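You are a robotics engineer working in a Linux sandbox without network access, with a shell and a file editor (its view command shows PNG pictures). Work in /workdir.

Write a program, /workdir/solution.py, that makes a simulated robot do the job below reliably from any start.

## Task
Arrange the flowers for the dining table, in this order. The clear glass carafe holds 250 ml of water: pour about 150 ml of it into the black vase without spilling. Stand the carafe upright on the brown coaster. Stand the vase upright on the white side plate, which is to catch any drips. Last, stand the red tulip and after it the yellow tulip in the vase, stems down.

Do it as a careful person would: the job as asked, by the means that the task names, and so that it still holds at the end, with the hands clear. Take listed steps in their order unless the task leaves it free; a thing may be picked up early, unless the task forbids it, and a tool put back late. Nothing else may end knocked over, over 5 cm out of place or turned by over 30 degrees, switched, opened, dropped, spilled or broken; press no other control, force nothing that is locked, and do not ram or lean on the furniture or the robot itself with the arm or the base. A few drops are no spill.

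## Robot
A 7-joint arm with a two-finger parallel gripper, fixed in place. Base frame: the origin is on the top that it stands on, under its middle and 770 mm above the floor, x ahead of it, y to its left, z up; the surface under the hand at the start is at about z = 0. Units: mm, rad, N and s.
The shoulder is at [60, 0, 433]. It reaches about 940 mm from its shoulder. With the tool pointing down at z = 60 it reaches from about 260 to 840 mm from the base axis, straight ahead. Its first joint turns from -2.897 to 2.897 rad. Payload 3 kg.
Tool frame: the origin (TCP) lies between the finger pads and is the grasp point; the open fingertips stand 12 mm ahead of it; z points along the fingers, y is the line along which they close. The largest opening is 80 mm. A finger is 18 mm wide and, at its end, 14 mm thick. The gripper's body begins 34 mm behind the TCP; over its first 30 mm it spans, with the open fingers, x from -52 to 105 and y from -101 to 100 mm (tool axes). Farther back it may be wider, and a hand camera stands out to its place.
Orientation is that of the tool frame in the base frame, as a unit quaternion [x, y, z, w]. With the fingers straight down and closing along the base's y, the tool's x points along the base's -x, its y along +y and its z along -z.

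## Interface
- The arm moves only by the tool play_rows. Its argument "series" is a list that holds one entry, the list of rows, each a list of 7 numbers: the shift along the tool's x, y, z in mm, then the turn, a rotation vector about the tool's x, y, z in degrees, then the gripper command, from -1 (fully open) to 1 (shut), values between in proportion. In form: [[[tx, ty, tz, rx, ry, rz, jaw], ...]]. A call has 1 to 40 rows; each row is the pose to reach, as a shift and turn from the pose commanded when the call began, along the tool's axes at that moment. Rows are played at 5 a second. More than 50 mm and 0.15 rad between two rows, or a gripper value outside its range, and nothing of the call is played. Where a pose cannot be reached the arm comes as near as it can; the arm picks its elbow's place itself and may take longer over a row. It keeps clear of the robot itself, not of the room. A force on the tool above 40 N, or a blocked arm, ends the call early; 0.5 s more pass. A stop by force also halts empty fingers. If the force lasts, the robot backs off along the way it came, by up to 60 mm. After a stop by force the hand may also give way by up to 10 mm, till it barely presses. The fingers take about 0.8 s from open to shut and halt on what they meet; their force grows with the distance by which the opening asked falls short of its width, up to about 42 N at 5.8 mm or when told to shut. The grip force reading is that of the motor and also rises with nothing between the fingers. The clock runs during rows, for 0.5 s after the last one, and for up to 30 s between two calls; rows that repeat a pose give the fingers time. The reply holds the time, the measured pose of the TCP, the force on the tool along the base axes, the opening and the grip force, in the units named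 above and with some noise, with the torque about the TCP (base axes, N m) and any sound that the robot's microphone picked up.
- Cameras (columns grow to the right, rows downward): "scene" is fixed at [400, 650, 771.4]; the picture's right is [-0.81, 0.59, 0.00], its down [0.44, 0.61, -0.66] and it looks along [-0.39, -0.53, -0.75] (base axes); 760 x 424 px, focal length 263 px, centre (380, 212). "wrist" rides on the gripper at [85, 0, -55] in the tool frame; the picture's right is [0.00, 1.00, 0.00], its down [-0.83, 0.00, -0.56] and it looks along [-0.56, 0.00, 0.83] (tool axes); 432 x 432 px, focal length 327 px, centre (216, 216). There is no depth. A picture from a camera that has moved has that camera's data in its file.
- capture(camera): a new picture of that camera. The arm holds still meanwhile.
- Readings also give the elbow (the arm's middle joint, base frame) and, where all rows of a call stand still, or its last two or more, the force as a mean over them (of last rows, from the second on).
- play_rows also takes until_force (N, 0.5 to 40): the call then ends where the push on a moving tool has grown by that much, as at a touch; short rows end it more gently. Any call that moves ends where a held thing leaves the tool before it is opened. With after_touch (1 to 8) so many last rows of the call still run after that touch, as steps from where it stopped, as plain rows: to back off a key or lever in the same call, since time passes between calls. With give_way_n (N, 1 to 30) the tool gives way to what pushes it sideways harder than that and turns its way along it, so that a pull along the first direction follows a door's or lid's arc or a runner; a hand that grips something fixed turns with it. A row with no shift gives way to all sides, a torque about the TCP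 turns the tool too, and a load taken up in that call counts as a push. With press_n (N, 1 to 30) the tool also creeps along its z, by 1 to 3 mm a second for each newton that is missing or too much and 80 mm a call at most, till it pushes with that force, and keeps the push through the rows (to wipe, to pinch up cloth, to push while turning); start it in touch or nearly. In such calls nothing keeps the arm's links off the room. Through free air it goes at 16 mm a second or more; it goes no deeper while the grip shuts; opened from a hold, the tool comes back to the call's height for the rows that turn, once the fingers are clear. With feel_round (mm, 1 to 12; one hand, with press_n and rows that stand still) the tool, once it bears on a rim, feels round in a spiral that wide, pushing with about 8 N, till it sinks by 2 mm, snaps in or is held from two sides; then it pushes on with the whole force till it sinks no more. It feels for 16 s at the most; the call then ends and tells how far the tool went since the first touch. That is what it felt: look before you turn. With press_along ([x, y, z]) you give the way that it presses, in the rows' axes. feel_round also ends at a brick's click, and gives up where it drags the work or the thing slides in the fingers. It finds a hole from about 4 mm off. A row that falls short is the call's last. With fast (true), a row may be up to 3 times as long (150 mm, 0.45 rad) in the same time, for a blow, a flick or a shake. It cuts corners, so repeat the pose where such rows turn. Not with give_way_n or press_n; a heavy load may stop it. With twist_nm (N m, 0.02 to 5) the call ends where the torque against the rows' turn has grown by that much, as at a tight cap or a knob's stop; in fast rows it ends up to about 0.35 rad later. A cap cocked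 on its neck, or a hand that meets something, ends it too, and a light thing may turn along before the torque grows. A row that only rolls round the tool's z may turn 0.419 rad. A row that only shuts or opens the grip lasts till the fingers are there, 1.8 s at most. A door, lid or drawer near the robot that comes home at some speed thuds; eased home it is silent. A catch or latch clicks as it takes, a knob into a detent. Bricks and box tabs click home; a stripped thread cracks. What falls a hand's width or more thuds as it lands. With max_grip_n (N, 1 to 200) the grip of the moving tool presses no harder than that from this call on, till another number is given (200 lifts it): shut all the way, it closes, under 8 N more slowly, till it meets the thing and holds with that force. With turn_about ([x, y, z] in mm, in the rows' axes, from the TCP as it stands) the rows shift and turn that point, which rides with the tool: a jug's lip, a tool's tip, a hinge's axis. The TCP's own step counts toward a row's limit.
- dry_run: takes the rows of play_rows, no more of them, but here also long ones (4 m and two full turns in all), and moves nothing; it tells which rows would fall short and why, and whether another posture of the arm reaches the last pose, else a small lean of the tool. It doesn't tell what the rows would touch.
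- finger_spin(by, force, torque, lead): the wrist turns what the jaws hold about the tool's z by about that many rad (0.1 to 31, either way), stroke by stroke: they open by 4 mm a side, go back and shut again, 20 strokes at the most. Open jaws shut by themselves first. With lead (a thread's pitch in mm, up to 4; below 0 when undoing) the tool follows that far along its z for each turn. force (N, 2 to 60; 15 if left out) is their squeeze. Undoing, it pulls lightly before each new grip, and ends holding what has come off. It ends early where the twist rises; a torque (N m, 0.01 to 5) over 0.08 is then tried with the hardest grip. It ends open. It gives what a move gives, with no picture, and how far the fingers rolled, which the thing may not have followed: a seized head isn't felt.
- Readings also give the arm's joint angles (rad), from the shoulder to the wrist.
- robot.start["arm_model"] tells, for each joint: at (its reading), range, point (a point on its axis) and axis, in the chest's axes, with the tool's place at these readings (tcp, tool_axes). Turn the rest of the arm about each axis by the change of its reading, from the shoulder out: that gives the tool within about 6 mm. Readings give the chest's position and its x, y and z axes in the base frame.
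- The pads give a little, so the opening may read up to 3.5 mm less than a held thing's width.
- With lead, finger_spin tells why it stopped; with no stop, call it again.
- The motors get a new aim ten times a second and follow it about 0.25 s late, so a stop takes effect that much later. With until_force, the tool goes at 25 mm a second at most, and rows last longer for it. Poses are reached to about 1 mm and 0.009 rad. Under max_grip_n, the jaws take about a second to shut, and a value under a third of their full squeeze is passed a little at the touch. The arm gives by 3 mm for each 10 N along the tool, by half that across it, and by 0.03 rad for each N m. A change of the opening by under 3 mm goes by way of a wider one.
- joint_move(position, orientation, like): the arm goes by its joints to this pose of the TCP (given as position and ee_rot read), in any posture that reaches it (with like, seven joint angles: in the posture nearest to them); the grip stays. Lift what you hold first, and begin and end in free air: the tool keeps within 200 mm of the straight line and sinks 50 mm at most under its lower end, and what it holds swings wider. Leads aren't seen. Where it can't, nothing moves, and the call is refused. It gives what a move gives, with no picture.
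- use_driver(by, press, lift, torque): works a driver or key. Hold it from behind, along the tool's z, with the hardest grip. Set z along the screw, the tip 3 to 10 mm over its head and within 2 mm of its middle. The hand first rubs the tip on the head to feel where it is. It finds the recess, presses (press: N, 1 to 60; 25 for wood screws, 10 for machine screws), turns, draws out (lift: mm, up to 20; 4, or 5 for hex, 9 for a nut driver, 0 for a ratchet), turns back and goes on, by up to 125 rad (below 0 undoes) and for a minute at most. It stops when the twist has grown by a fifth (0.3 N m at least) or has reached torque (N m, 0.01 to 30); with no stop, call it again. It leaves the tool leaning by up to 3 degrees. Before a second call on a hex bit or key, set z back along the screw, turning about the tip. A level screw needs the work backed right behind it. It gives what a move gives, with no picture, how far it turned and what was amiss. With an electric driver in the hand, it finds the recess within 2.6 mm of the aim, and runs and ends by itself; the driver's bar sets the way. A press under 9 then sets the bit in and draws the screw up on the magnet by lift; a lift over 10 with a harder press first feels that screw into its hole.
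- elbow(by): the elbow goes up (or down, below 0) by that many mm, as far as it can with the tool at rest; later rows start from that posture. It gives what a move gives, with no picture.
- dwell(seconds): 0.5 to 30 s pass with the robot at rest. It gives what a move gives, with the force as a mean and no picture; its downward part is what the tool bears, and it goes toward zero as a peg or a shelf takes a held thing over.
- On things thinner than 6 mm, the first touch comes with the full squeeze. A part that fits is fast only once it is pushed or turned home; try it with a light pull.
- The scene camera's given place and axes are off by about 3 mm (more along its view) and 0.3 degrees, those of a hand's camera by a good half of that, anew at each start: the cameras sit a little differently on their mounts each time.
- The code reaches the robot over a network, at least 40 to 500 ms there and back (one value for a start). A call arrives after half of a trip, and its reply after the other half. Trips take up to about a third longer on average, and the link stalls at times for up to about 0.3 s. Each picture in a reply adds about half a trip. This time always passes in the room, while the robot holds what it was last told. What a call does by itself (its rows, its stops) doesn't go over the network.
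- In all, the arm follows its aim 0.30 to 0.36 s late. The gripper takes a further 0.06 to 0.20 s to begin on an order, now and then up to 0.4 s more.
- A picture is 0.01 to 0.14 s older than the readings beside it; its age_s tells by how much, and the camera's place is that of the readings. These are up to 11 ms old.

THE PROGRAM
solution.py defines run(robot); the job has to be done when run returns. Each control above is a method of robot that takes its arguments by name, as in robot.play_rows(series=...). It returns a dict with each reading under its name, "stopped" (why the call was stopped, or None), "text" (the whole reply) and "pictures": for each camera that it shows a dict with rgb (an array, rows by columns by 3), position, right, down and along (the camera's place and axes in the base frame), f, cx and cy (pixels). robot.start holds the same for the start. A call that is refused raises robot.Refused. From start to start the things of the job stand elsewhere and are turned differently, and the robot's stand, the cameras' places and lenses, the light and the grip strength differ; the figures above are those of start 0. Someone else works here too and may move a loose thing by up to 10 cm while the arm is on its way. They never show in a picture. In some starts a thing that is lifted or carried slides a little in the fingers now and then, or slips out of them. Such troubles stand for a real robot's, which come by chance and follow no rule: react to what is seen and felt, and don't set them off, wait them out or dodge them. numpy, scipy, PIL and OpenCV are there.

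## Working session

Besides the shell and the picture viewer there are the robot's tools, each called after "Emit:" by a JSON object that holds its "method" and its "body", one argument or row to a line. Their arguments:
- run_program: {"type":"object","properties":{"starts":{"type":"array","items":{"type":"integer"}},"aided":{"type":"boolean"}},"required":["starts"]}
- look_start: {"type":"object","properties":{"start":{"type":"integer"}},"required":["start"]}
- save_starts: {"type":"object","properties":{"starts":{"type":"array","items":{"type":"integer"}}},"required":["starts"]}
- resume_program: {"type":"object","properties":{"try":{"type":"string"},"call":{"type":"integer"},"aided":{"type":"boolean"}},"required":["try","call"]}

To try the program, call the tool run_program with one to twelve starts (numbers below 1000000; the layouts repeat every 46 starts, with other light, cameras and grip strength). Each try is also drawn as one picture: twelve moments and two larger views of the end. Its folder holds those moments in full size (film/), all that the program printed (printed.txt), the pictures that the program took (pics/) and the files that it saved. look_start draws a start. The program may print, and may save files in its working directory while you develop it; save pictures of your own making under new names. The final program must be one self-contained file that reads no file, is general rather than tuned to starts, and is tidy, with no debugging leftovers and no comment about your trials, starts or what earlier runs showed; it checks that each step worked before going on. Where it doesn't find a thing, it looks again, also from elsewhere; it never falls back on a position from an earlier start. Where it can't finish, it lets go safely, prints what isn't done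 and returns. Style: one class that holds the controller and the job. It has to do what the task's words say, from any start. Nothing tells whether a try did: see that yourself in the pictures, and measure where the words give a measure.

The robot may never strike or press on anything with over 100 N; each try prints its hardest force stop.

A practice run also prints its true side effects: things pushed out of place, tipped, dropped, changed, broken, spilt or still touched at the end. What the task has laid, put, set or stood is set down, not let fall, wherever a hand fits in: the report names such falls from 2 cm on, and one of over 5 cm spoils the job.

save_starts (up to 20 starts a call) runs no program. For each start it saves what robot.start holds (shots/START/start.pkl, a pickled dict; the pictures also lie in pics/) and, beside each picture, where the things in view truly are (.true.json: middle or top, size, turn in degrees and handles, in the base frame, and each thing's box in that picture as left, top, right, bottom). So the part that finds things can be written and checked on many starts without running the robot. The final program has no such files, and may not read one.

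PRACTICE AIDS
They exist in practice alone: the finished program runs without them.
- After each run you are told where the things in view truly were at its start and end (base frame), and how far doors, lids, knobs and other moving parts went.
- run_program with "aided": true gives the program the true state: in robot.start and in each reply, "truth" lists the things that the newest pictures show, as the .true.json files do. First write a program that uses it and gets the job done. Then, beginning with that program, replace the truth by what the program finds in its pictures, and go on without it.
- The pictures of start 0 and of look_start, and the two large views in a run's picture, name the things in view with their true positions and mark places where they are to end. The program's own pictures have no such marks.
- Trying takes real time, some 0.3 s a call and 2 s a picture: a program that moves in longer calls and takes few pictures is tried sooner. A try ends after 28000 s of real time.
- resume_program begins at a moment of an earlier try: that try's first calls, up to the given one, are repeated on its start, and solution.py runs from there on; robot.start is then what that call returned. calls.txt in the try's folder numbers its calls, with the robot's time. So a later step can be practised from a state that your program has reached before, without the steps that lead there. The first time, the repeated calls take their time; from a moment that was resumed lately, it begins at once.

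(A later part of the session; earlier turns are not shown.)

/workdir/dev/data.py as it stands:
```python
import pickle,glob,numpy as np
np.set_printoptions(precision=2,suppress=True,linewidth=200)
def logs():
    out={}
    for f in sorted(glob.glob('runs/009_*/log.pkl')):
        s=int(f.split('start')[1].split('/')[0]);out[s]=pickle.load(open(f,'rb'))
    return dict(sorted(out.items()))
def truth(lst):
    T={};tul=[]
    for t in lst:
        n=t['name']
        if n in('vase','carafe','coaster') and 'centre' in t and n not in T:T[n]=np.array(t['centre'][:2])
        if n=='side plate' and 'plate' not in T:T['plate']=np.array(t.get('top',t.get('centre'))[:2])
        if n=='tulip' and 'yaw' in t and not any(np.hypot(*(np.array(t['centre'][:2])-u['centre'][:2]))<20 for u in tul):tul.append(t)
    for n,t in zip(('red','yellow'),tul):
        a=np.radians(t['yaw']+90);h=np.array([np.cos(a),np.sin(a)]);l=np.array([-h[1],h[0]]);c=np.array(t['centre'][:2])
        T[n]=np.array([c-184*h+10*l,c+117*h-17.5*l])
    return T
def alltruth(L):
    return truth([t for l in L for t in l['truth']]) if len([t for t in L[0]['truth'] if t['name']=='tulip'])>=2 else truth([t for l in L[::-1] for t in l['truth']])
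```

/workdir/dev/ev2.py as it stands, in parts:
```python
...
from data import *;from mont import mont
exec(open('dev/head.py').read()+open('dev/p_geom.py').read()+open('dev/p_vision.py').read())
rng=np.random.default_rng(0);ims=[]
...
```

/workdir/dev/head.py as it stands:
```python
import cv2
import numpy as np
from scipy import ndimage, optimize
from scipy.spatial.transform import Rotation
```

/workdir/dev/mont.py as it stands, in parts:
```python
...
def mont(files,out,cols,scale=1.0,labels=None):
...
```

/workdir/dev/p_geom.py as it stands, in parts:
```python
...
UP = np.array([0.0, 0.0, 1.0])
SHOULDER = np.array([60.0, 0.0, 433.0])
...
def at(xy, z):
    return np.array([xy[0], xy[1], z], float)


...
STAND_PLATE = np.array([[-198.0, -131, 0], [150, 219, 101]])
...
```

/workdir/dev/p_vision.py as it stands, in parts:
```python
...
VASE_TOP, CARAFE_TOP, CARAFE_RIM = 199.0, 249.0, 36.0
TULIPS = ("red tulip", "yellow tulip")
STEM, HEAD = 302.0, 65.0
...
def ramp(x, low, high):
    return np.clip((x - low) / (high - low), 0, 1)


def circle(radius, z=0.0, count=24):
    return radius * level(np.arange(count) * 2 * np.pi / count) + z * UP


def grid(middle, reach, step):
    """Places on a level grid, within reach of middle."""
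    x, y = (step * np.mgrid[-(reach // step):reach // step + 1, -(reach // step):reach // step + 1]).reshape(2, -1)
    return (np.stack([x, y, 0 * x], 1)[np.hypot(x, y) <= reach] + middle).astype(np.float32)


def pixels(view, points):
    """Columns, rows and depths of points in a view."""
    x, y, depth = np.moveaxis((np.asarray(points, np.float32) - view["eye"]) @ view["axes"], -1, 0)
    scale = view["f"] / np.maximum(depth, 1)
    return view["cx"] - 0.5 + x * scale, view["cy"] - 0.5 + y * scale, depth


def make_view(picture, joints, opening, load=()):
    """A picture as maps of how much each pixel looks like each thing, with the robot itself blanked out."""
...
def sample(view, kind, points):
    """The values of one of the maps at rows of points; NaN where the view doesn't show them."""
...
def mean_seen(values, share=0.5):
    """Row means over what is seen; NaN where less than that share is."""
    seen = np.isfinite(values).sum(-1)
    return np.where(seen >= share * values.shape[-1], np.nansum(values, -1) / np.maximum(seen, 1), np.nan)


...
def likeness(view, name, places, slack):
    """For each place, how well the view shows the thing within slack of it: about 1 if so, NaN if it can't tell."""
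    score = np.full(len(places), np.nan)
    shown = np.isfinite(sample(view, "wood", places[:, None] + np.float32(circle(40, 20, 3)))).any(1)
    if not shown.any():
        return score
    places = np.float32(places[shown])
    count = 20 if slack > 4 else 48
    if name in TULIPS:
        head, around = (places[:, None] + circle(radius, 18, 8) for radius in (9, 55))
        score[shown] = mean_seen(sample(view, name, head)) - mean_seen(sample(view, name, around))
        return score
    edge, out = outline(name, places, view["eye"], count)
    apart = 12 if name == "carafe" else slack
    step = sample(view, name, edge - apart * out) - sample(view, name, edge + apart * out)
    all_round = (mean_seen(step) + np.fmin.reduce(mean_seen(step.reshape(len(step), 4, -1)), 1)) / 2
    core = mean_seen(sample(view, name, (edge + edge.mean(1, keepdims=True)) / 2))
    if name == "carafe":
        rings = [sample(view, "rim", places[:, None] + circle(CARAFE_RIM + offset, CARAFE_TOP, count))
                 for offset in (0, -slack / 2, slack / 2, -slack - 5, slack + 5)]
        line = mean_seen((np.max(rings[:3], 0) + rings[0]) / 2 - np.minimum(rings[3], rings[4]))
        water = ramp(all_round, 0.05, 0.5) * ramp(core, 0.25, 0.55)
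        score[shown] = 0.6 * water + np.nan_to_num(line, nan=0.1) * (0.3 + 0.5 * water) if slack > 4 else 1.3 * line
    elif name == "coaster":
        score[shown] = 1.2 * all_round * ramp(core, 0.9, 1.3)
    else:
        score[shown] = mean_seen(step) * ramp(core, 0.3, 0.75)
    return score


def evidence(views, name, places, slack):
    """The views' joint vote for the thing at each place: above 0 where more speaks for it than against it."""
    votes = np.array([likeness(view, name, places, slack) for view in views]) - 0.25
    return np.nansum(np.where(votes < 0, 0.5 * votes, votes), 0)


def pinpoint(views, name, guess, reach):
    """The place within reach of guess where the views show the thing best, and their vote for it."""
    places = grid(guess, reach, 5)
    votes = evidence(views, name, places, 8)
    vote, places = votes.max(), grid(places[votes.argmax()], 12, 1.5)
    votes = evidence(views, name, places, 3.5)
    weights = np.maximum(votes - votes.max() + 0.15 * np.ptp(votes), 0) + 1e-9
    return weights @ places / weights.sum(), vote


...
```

View /workdir/dev/m.png

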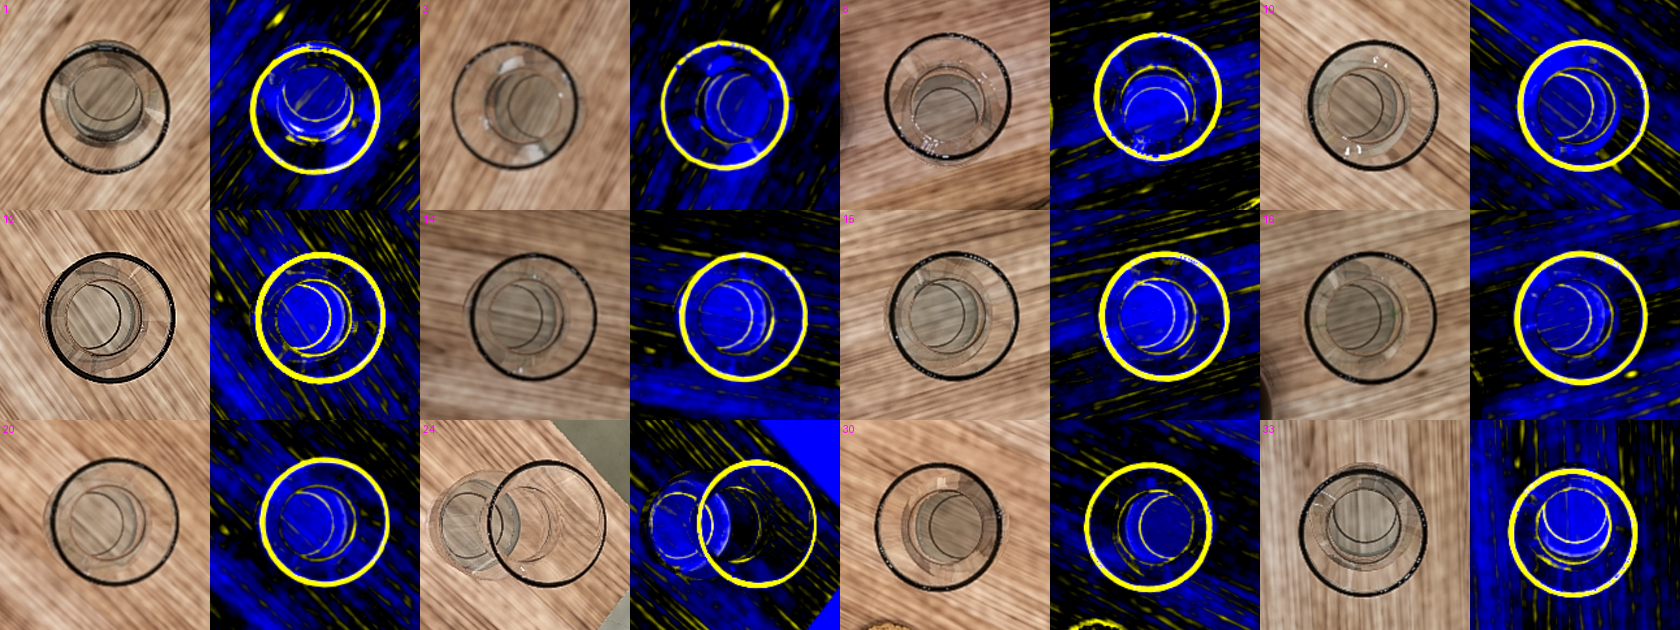

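```bash
cd /workdir && python3 - <<'EOF'
s=open('dev/p_vision.py').read()
s=s.replace('''        score[shown] = 0.6 * water + np.nan_to_num(line, nan=0.1) * (0.3 + 0.5 * water) if slack > 4 else 1.3 * line
''','''        score[shown] = np.fmax(1.3 * line, (slack > 4) * water * (0.6 + 0.8 * np.nan_to_num(line, nan=0.1)))
''').replace("places = grid(guess, reach, 5)","places = grid(guess, reach, 4)")
s+='''

def map_table(views, reach=1000, cell=8):
    """Grid places on the table top; and for each place of the grid, whether something other than wood covers it."""
    x, y = np.mgrid[-reach:reach + 1:cell, -reach:reach + 1:cell]
    places = np.stack([x + SHOULDER[0], y, 0 * x], -1)
    seen = np.array([sample(view, "wood", places) for view in views])
    wood = ndimage.binary_opening(np.nansum(seen - 0.3, 0) > 0.3, iterations=3)
    labels, _ = ndimage.label(wood)
    table = np.zeros(wood.shape, np.uint8)
    if wood.any():
        cells = np.argwhere(labels == np.bincount(labels[wood]).argmax())
        cv2.fillConvexPoly(table, cv2.convexHull(np.int32(cells[:, ::-1])), 1)
    table = ndimage.binary_erosion(table, iterations=2)
    return places, table, table & (np.fmax.reduce(seen) < 0.5)


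def find_clutter(places, covered, known):
    """Upright cylinders round what covers the table, other than the stand and the known things (x, y, radius)."""
    covered = covered & ((places < STAND_PLATE[0] - 10) | (places > STAND_PLATE[1] + 10))[..., :2].any(-1)
    for x, y, radius in known:
        covered = covered & (np.hypot(places[..., 0] - x, places[..., 1] - y) > radius)
    labels, count = ndimage.label(ndimage.binary_opening(ndimage.binary_closing(covered), iterations=4))
    circles = [cv2.minEnclosingCircle(np.float32(places[labels == i + 1][:, :2])) for i in range(count)]
    return [(*middle, min(radius, 130) + 15, 0, CLUTTER_HEIGHT) for middle, radius in circles]
'''
s=s.replace('TULIPS = (','CLUTTER_HEIGHT = 270.0\nTULIPS = (')
open('dev/p_vision.py','w').write(s)
EOF
cat > dev/ev1.py <<'EOF'
import sys,time;sys.path.insert(0,'dev')
from data import *;from mont import mont
exec(open('dev/head.py').read()+open('dev/p_geom.py').read()+open('dev/p_vision.py').read())
ims=[];labs=[]
for s,L in logs().items():
    if len(sys.argv)>1 and str(s) not in sys.argv[1:]:continue
    T=alltruth(L);t0=time.time()
    V=[make_view(l['pic'],l['q'],l['width']) for l in L if l['tag']=='survey']
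    P,table,cov=map_table(V);G=P[table&((P<STAND_PLATE[0]+10)|(P>STAND_PLATE[1]-10))[...,:2].any(-1)]
    out=f'{s:2d} '
    for n in('vase','plate','coaster','carafe'):
        p=T[n]
        e=evidence(V,n,G,8);d=np.hypot(*(G[:,:2]-p).T)
        k=np.where(d>60,e,-9).argmax()
        out+=f'{n[:4]} {e[d<20].max():.2f}/{e[k]:.2f} ({G[k,0]:.0f},{G[k,1]:.0f}) | '
    C=find_clutter(P,cov,[(*T['vase'],110),(*T['plate'],115),(*T['carafe'],70),(*T['coaster'],60)])
    im=np.uint8(np.dstack([table*120+cov*135,table*120,table*120]))
    for x,y,r,_,_ in C:cv2.circle(im,(int((y+1000)/8),int((x-60+1000)/8)),int(r/8),(0,255,0))
    ims.append(np.ascontiguousarray(im[::-1,::-1]));labs.append(str(s))
    pl=[t for l in L for t in l['truth'] if 'succ' in t['name']]
    print(out,f'{time.time()-t0:.1f}s',np.round(C)[:,:3].tolist() if C else '',pl[0].get('centre') if pl else '',flush=True)
mont(ims,'dev/m.png',6,1.1,labs)
EOF
python3 dev/ev1.py; python3 dev/ev2.py | cut -c1-90
```

```text
 1 vase 2.27/0.28 (-284,272) | plat 2.98/0.00 (-492,-32) | coas 3.67/0.92 (148,128) | cara 1.90/1.02 (-164,328) |  2.0s [[-824.0, 432.0, 145.0], [-812.0, 224.0, 56.0], [-384.0, 260.0, 145.0]] [-253.0, 279.0, 112.0]
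 3 vase 2.58/0.00 (-148,216) | plat 2.86/0.02 (908,656) | coas 4.29/0.18 (1012,352) | cara 1.86/1.20 (916,336) |  1.6s [[977.0, 340.0, 85.0]] 
 6 vase 2.31/0.00 (-172,720) | plat 2.92/-0.08 (708,664) | coas 4.11/0.13 (1020,352) | cara 1.41/0.93 (852,312) |  1.6s [[970.0, 348.0, 94.0]] [939.0, 343.0, 112.0]
10 vase 2.61/0.13 (-4,376) | plat 3.74/0.00 (-324,720) | coas 3.22/0.22 (156,16) | cara 0.43/0.74 (140,856) |  1.9s [[-12.0, 349.0, 90.0]] [13.0, 351.0, 112.0]
12 vase 2.99/0.00 (-332,720) | plat 1.44/0.00 (-332,720) | coas 2.85/0.40 (148,32) | cara 1.68/0.84 (300,448) |  1.8s [[-159.0, 527.0, 116.0]] [-129.0, 492.0, 112.0]
14 vase 2.60/0.00 (-644,-432) | plat 3.23/0.04 (84,-736) | coas 2.69/0.06 (684,224) | cara 2.08/0.88 (180,320) |  2.0s [[-568.0, -452.0, 75.0], [-12.0, -264.0, 91.0]] [3.0, -270.0, 112.0]
15 vase 2.47/0.18 (-276,-312) | plat 2.88/0.00 (-548,-112) | coas 5.32/0.00 (-540,-128) | cara 1.45/1.05 (-220,-304) |  1.6s [[-280.0, -348.0, 107.0]] [-239.0, -343.0, 112.0]
16 vase 2.62/0.00 (-132,-744) | plat 3.59/0.00 (-100,-808) | coas 4.12/0.38 (476,568) | cara 1.49/0.93 (324,-40) |  2.2s [[580.0, -652.0, 51.0]] 
20 vase 2.99/0.00 (-356,320) | plat 3.43/0.04 (-268,192) | coas 2.17/0.13 (148,24) | cara 0.65/0.60 (60,312) |  1.9s [[-9.0, 351.0, 86.0]] 
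24 vase 2.62/0.07 (-284,304) | plat 2.99/0.00 (-332,712) | coas 3.25/0.06 (148,112) | cara 1.05/0.73 (-156,296) |  1.4s [[-248.0, 296.0, 64.0]] [-253.0, 279.0, 112.0]
30 vase 2.07/0.00 (-124,-144) | plat 2.90/0.05 (660,648) | coas 5.04/0.06 (492,424) | cara 2.35/1.24 (852,272) |  1.6s [[1004.0, 300.0, 68.0]] 
33 vase 2.52/0.14 (52,-432) | plat 3.51/0.04 (84,-936) | coas 6.58/0.00 (-324,-832) | cara 1.81/1.06 (484,24) |  1.9s [[63.0, -435.0, 90.0]] [74.0, -412.0, 112.0]
 1 coa -0.2 -0.3 v1.16| pla -0.2 -0.8 v0.75| vas -0.4 -1.4 v0.74| car -0.9 -0.7 v0.67| r  
 3 coa  0.0 -3.6 v0.96| pla  1.7 -1.0 v0.75| vas  2.3 -1.1 v0.57| car  1.1 -1.8 v0.51| r  
 6 coa -1.9 -0.2 v1.29| pla -2.0  1.0 v0.74| vas -2.2 -1.5 v0.66| car -1.6 -0.7 v0.66| r  
10 coa -0.3 -0.5 v0.86| pla  0.2  0.8 v0.75| vas  1.0 -0.6 v0.70| car  0.8 -0.4 v0.58| r  
12 coa -0.4 -2.1 v0.97| pla -0.6 -0.9 v0.75| vas  0.5 -3.1 v0.75| car -0.8 -1.6 v0.77| r  
14 coa -1.0  5.2 v0.99| pla  1.0  0.0 v0.75| vas  0.3  0.7 v0.63| car  1.2  0.1 v0.65| r  
15 coa  1.8  2.2 v1.23| pla  1.7 -0.2 v0.74| vas  1.9  0.8 v0.70| car  1.2 -0.7 v1.04| r  
16 coa  0.5  1.4 v1.25| pla  1.8 -0.8 v0.74| vas  0.8 -0.1 v0.71| car  1.0 -0.9 v0.60| r  
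20 coa  1.0  1.6 v0.85| pla -1.8  0.7 v0.75| vas -1.1  0.5 v0.71| car  1.6  2.0 v0.70| r  
24 coa  1.3 -2.2 v1.05| pla  2.1 -1.4 v0.75| vas  0.6 -2.4 v0.65| car -1.5 -0.3 v0.54| r  
30 coa  2.0  0.4 v1.03| pla  0.7 -1.4 v0.75| vas  0.8 -0.0 v0.75| car  0.1 -1.2 v0.66| r  
33 coa  0.6 -1.3 v1.38| pla  0.0 -2.1 v0.74| vas  2.1 -0.3 v0.68| car  1.1 -0.6 v0.69| r  
```

View /workdir/dev/m.png

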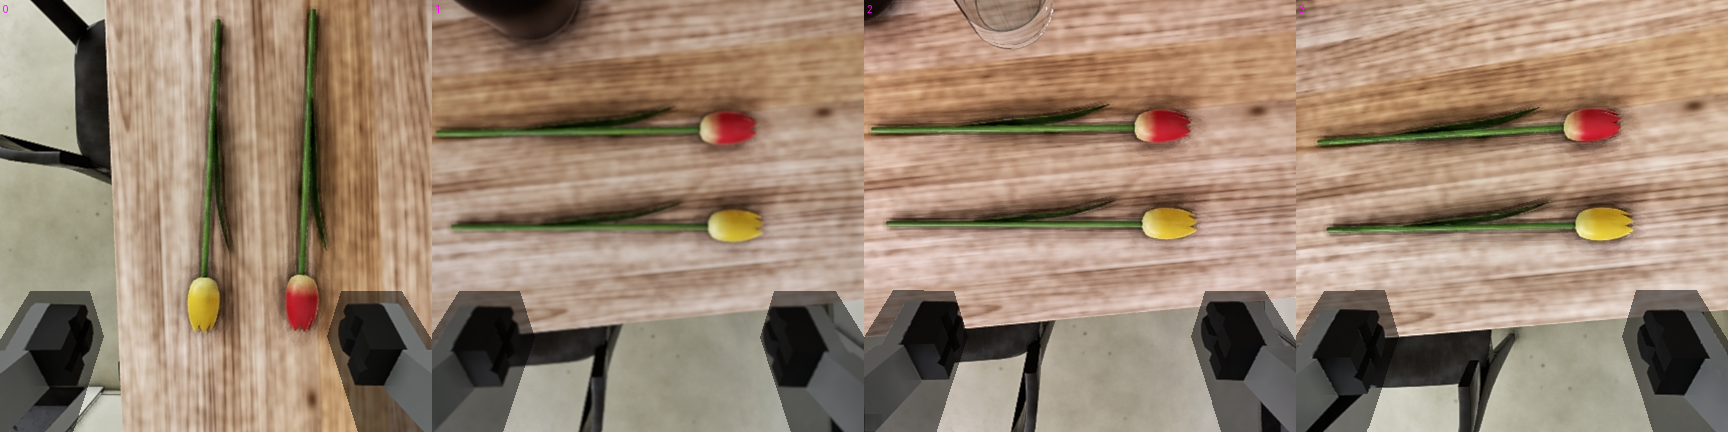

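```bash
cd /workdir && python3 - <<'EOF'
s=open('dev/p_vision.py').read()
a=s.index('    labels, count = ndimage.label(ndimage.binary_opening(ndimage.binary_closing')
s=s[:a]+'''    depth = ndimage.distance_transform_edt(ndimage.binary_closing(covered)) * (places[1, 0, 0] - places[0, 0, 0])
    posts = []
    while depth.max() > 30 and len(posts) < 8:
        x, y, _ = places[np.unravel_index(depth.argmax(), depth.shape)]
        posts.append((x, y, depth.max() + 40, 0, CLUTTER_HEIGHT))
        depth[np.hypot(places[..., 0] - x, places[..., 1] - y) < depth.max() + 10] = 0
    return posts
'''
s=s.replace('''        water = ramp(all_round, 0.05, 0.5) * ramp(core, 0.25, 0.55)
''','''        water = (ramp(all_round, 0.05, 0.5) * ramp(core, 0.25, 0.55)
                 * ramp(mean_seen(sample(view, "wood", edge + 20 * out)), 0.4, 0.8))
''').replace("np.fmax(1.3 * line, (slack","np.fmax(1.6 * line - 0.3, (slack")
open('dev/p_vision.py','w').write(s)
s=open('dev/ev1.py').read()
s=s.replace("ims.append(np.ascontiguousarray(im[::-1,::-1]));labs.append(str(s))","""im=[l for l in L if l['cam']=='scene'][-1]['pic']['rgb'].copy();v=[v for v in V if v['cx']>300][-1]
    for x,y,r,_,h in C:
        for z in(0,h):cv2.polylines(im,[np.int32(np.stack(pixels(v,circle(r,z)+[x,y,0])[:2],1))],True,(0,255,0))
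    im[v['hidden']]=im[v['hidden']]//2+np.uint8([0,0,100])
    ims.append(im);labs.append(str(s))""").replace("mont(ims,'dev/m.png',6,1.1,labs)","mont(ims,'dev/m.png',3,0.75,labs)").replace("for n in('vase','plate','coaster','carafe'):","for n in('carafe',):").replace("pl[0].get('centre')","pl[0].get('centre')+pl[0]['size']")
open('dev/ev1.py','w').write(s)
EOF
python3 dev/ev1.py
```

```text
 1 cara 1.90/0.72 (-108,360) |  0.7s [[-292.0, 256.0, 106.0], [-836.0, 416.0, 91.0], [-828.0, 344.0, 88.0], [-428.0, 216.0, 85.0], [-372.0, 256.0, 85.0], [-860.0, 480.0, 83.0], [-876.0, 536.0, 80.0], [-820.0, 232.0, 80.0]] [-253.0, 279.0, 112.0, 191.0, 149.0, 224.0]
 3 cara 1.51/0.72 (804,400) |  0.7s [[980.0, 344.0, 96.0]] 
 6 cara 1.06/0.61 (708,400) |  0.6s [[988.0, 336.0, 96.0]] [939.0, 343.0, 112.0, 191.0, 149.0, 224.0]
10 cara 0.43/0.41 (92,304) |  0.7s [[-28.0, 336.0, 88.0], [20.0, 376.0, 76.0]] [13.0, 351.0, 112.0, 191.0, 149.0, 224.0]
12 cara 1.40/0.52 (300,448) |  0.7s [[-164.0, 512.0, 124.0]] [-129.0, 492.0, 112.0, 191.0, 149.0, 224.0]
14 cara 1.87/0.60 (180,320) |  0.7s [[-12.0, -256.0, 89.0], [-564.0, -448.0, 81.0]] [3.0, -270.0, 112.0, 191.0, 149.0, 224.0]
15 cara 1.17/0.62 (-220,-304) |  0.6s [[-276.0, -352.0, 119.0]] [-239.0, -343.0, 112.0, 191.0, 149.0, 224.0]
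16 cara 1.49/0.67 (324,-40) |  0.9s [[580.0, -648.0, 74.0]] 
20 cara 0.65/0.35 (92,304) |  0.8s [[-20.0, 336.0, 88.0], [20.0, 384.0, 73.0]] 
24 cara 0.95/0.65 (-156,296) |  0.6s [[-260.0, 312.0, 74.0], [-228.0, 280.0, 72.0]] [-253.0, 279.0, 112.0, 191.0, 149.0, 224.0]
30 cara 1.95/0.81 (788,328) |  0.6s [[1004.0, 296.0, 85.0]] 
33 cara 1.80/0.80 (84,-384) |  0.7s [[76.0, -416.0, 91.0]] [74.0, -412.0, 112.0, 191.0, 149.0, 224.0]
```

View /workdir/dev/m.png

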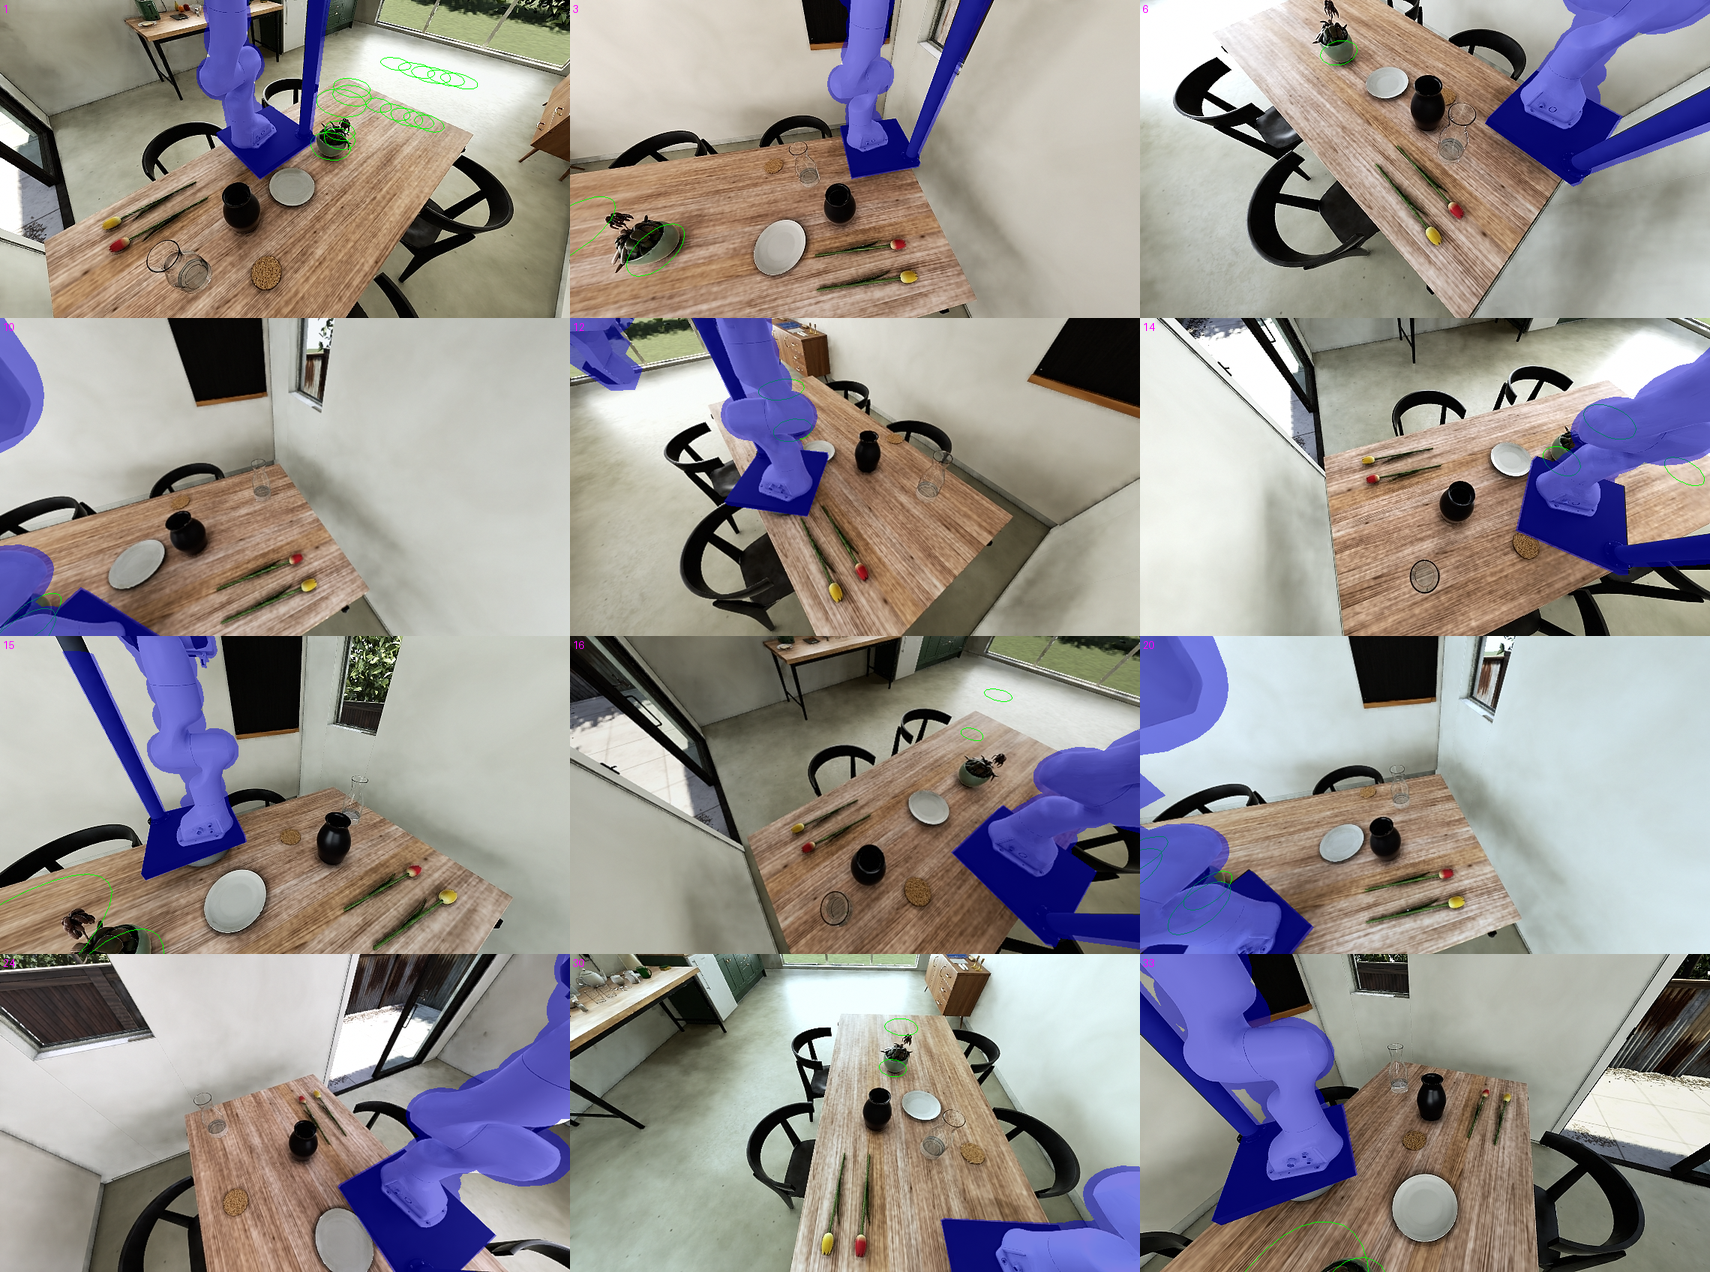

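```bash
cd /workdir && python3 - <<'EOF'
s=open('dev/p_vision.py').read()
a=s.index('def map_table')
s=s[:a]+'''def find_table(views):
    """Which places of the floor plan lie on the table top."""
    seen = np.array([sample(view, "wood", PLAN) for view in views])
    wood = ndimage.binary_opening(np.nansum(seen - 0.3, 0) > 0.3, iterations=3)
    labels, _ = ndimage.label(wood)
    table = np.zeros(wood.shape, np.uint8)
    if wood.any():
        cells = np.argwhere(labels == np.bincount(labels[wood]).argmax())
        cv2.fillConvexPoly(table, cv2.convexHull(np.int32(cells[:, ::-1])), 1)
    return ndimage.binary_erosion(table, iterations=2) & ((PLAN < STAND_PLATE[0]) | (PLAN > STAND_PLATE[1]))[..., :2].any(-1)


def find_clutter(views, table, known, height=70):
    """Upright cylinders round whatever hides the wood from all views, but for the known things (x, y, radius)."""
    through = []
    for view in views:
        ground = view["eye"] + (PLAN + height * UP - view["eye"]) * view["eye"][2] / (view["eye"][2] - height)
        on_table = ndimage.map_coordinates(table, np.moveaxis(ground - PLAN[0, 0], -1, 0)[:2] / CELL, order=0)
        through.append(np.where(on_table, cv2.blur(sample(view, "wood", ground), (3, 3)), np.nan))
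    covered = table & (np.fmax.reduce(through) < 0.65) & (np.linalg.norm(PLAN - at(SHOULDER, 0), axis=-1) < 950)
    for x, y, radius in known:
        covered &= np.hypot(PLAN[..., 0] - x, PLAN[..., 1] - y) > radius
    depth, posts = CELL * ndimage.distance_transform_edt(ndimage.binary_closing(covered)), []
    while depth.max() > 35:
        x, y, _ = PLAN[np.unravel_index(depth.argmax(), depth.shape)]
        posts.append((x, y, depth.max() + 25, 0, CLUTTER_HEIGHT))
        depth[np.hypot(PLAN[..., 0] - x, PLAN[..., 1] - y) < depth.max()] = 0
    return posts
'''
s=s.replace('CLUTTER_HEIGHT = 270.0\n','''CLUTTER_HEIGHT = 250.0
# The floor plan: a grid of places at table height, as far as the arm reaches.
CELL = 8
PLAN = np.moveaxis(np.mgrid[-1000:1001:CELL, -1000:1001:CELL, :1][..., 0], 0, -1) + at(SHOULDER, 0)
''')
open('dev/p_vision.py','w').write(s)
s=open('dev/ev1.py').read()
s=s.replace("P,table,cov=map_table(V);G=P[table&((P<STAND_PLATE[0]+10)|(P>STAND_PLATE[1]-10))[...,:2].any(-1)]","table=find_table(V);G=PLAN[table];cov=table").replace("find_clutter(P,cov,","find_clutter(V,table,")
open('dev/ev1.py','w').write(s)
EOF
python3 dev/ev1.py
```

```text
 1 cara 1.90/0.72 (-108,360) |  0.8s [[-300.0, 256.0, 99.0], [-228.0, 296.0, 89.0], [-700.0, 352.0, 87.0], [-716.0, 432.0, 81.0], [-700.0, 288.0, 74.0], [-428.0, 256.0, 68.0], [-380.0, 256.0, 65.0]] [-253.0, 279.0, 112.0, 191.0, 149.0, 224.0]
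 3 cara 1.51/0.72 (804,400) |  0.7s [[884.0, 368.0, 74.0], [916.0, 320.0, 65.0]] 
 6 cara 1.06/0.61 (708,400) |  0.6s  [939.0, 343.0, 112.0, 191.0, 149.0, 224.0]
10 cara 0.43/0.41 (92,304) |  0.7s  [13.0, 351.0, 112.0, 191.0, 149.0, 224.0]
12 cara 1.40/0.52 (300,448) |  0.7s  [-129.0, 492.0, 112.0, 191.0, 149.0, 224.0]
14 cara 1.87/0.60 (180,320) |  0.7s  [3.0, -270.0, 112.0, 191.0, 149.0, 224.0]
15 cara 1.17/0.62 (-220,-304) |  0.6s  [-239.0, -343.0, 112.0, 191.0, 149.0, 224.0]
16 cara 1.49/0.67 (324,-40) |  0.8s  
20 cara 0.65/0.35 (92,304) |  0.7s  
24 cara 0.95/0.65 (-156,296) |  0.6s  [-253.0, 279.0, 112.0, 191.0, 149.0, 224.0]
30 cara 1.95/0.81 (788,328) |  0.6s  
33 cara 1.80/0.80 (84,-384) |  0.7s  [74.0, -412.0, 112.0, 191.0, 149.0, 224.0]
```

```bash
cd /workdir && sed -i 's/cv2.blur(sample(view, "wood", ground), (3, 3))/cv2.GaussianBlur(sample(view, "wood", ground), (3, 3), 0)/' dev/p_vision.py && python3 dev/ev1.py | cut -c1-230
```

```text
 1 cara 1.90/0.72 (-108,360) |  0.8s [[-268.0, 272.0, 99.0], [-700.0, 360.0, 87.0], [-716.0, 432.0, 81.0], [-700.0, 288.0, 72.0], [-356.0, 256.0, 72.0], [-420.0, 256.0, 68.0]] [-253.0, 279.0, 112.0, 191.0, 149.0, 224.0]
 3 cara 1.51/0.72 (804,400) |  0.7s [[900.0, 344.0, 68.0]] 
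 6 cara 1.06/0.61 (708,400) |  0.6s [[900.0, 336.0, 72.0]] [939.0, 343.0, 112.0, 191.0, 149.0, 224.0]
10 cara 0.43/0.41 (92,304) |  0.7s [[20.0, 336.0, 83.0]] [13.0, 351.0, 112.0, 191.0, 149.0, 224.0]
12 cara 1.40/0.52 (300,448) |  0.7s [[-140.0, 496.0, 104.0]] [-129.0, 492.0, 112.0, 191.0, 149.0, 224.0]
14 cara 1.87/0.60 (180,320) |  0.8s [[20.0, -264.0, 86.0], [-460.0, -336.0, 65.0]] [3.0, -270.0, 112.0, 191.0, 149.0, 224.0]
15 cara 1.17/0.62 (-220,-304) |  0.6s [[-244.0, -344.0, 104.0]] [-239.0, -343.0, 112.0, 191.0, 149.0, 224.0]
16 cara 1.49/0.67 (324,-40) |  0.9s [[316.0, -216.0, 65.0], [364.0, -208.0, 61.0]] 
20 cara 0.65/0.35 (92,304) |  0.8s [[28.0, 336.0, 82.0]] 
24 cara 0.95/0.65 (-156,296) |  0.6s  [-253.0, 279.0, 112.0, 191.0, 149.0, 224.0]
30 cara 1.95/0.81 (788,328) |  0.6s [[932.0, 280.0, 61.0]] 
33 cara 1.80/0.80 (84,-384) |  0.7s [[92.0, -416.0, 83.0]] [74.0, -412.0, 112.0, 191.0, 149.0, 224.0]
```

```bash
cd /workdir && sed -i 's/ground), (3, 3), 0)/ground), (5, 5), 0)/; s/np.fmax.reduce(through) < 0.65/np.fmax.reduce(through) < 0.7/; s/while depth.max() > 35/while depth.max() > 30/; s/depth.max() + 25, 0/depth.max() + 40, 0/; s/PLAN\[..., 1\] - y) < depth.max()\] = 0/PLAN[..., 1] - y) < depth.max() + 15] = 0/; s/ndimage.binary_closing(covered))/ndimage.binary_closing(covered, iterations=2))/' dev/p_vision.py && python3 dev/ev1.py | cut -c30-260
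```

```text
|  0.7s [[-676.0, 416.0, 129.0], [-292.0, 264.0, 114.0], [-676.0, 272.0, 108.0], [-436.0, 256.0, 87.0], [-676.0, 528.0, 81.0], [-572.0, 456.0, 76.0], [-516.0, 264.0, 76.0], [-468.0, 416.0, 76.0], [-212.0, 304.0, 74.0]] [-253.0, 279
  0.6s [[900.0, 344.0, 83.0]] 
  0.6s [[892.0, 336.0, 87.0]] [939.0, 343.0, 112.0, 191.0, 149.0, 224.0]
 0.7s [[4.0, 336.0, 106.0]] [13.0, 351.0, 112.0, 191.0, 149.0, 224.0]
  0.6s [[-140.0, 496.0, 119.0]] [-129.0, 492.0, 112.0, 191.0, 149.0, 224.0]
  0.7s [[12.0, -264.0, 104.0], [-476.0, -336.0, 76.0], [-428.0, -304.0, 74.0]] [3.0, -270.0, 112.0, 191.0, 149.0, 224.0]
 |  0.6s [[-236.0, -344.0, 114.0]] [-239.0, -343.0, 112.0, 191.0, 149.0, 224.0]
  0.8s [[356.0, -232.0, 106.0]] 
 0.7s [[4.0, 336.0, 104.0]] 
|  0.5s [[-212.0, 304.0, 76.0]] [-253.0, 279.0, 112.0, 191.0, 149.0, 224.0]
  0.6s [[636.0, 608.0, 76.0], [932.0, 280.0, 76.0]] 
  0.7s [[84.0, -416.0, 108.0]] [74.0, -412.0, 112.0, 191.0, 149.0, 224.0]
```

```bash
cd /workdir && sed -n 1,214p dev/lib.py | grep -n "def \|tilt" | head -50; grep -n "moment\|force" runs/005_start0/printed.txt | head -30 | cut -c1-220
```

```text
4:def unit(v):
6:def pose(p,R):
8:def frame(z,x):
11:def hd(a): return np.array([np.cos(a),np.sin(a),0])
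13:    def __init__(s,robot):
16:    def T(s): return pose(s.last['position'],Rot.from_quat(s.last['ee_rot']).as_matrix())
17:    def rows(s,Ts,step=40,ang=0.13):
26:    def rel(s,Ts,jaw):
31:    def show(s,tag=''):
33:    def go(s,*Ts,step=40,ang=0.13,tag='go',**kw):
39:    def grip(s,jaw,n=3,**kw):
41:    def jm(s,T,like=None):
44:    def cap(s,cam='wrist',name=None):
48:    def dwell(s,t):
50:    def look(s,eye,at,upside=1):
68:def unit(v):
73:def level(yaw):
78:def yaw_of(v):
82:def wrap(angle):
86:def at(xy, z):
90:def turn(axis, angle):
102:def pose(position, rotation):
109:def shifted(frame, shift):
113:def apply(frame, points):
117:def facing(yaw, pitch=0.0, roll=0.0):
122:def between(frames, step=25.0, step_angle=0.1):
136:def link_frames(q):
149:def tool_pose(q):
154:def joint_room(q):
158:def postures(frame, step=0.03):
183:def step_towards(q, frames):
205:def sim(Q,path):
211:def best(frames):
18:go t 36.4 p [376.5, 210.1, 188.3] F [-0.3, -0.6, -6.7] M [0.22, -0.31, -0.01] w 8.2 g 41.8 q [0.654, 0.173, -0.066, 2.548, 0.017, 0.766, 1.548] stopped in row 9: the force on the tool changed by as much as was asked; 
38:go t 68.8 p [361.8, 198.4, 200.8] F [0.3, -0.8, -7.0] M [0.06, -0.1, 0.03] w 7.9 g 41.9 q [0.614, -0.009, -0.033, 2.845, 0.002, 0.309, 1.559] stopped in row 8: the force on the tool changed by as much as was asked; th
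58:go t 102.0 p [393.4, 223.1, 189.8] F [-0.5, 0.8, -6.6] M [0.3, -0.42, 0.0] w 9.0 g 41.9 q [0.531, 0.318, 0.058, 2.318, -0.016, 1.063, 1.583] stopped in row 9: the force on the tool changed by as much as was asked; the
78:go t 134.7 p [369.5, 209.8, 188.4] F [-0.1, 0.0, -7.6] M [0.23, -0.37, 0.0] w 8.1 g 42.1 q [0.204, 0.208, 0.246, 2.531, 0.449, 0.864, 1.145] stopped in row 9: the force on the tool changed by as much as was asked; the
98:go t 167.8 p [345.6, 198.3, 182.2] F [0.6, 0.3, -6.9] M [0.2, -0.32, 0.01] w 6.5 g 42.6 q [0.332, 0.068, 0.265, 2.768, -0.033, 0.489, 1.609] stopped in row 9: the force on the tool changed by as much as was asked; the
```

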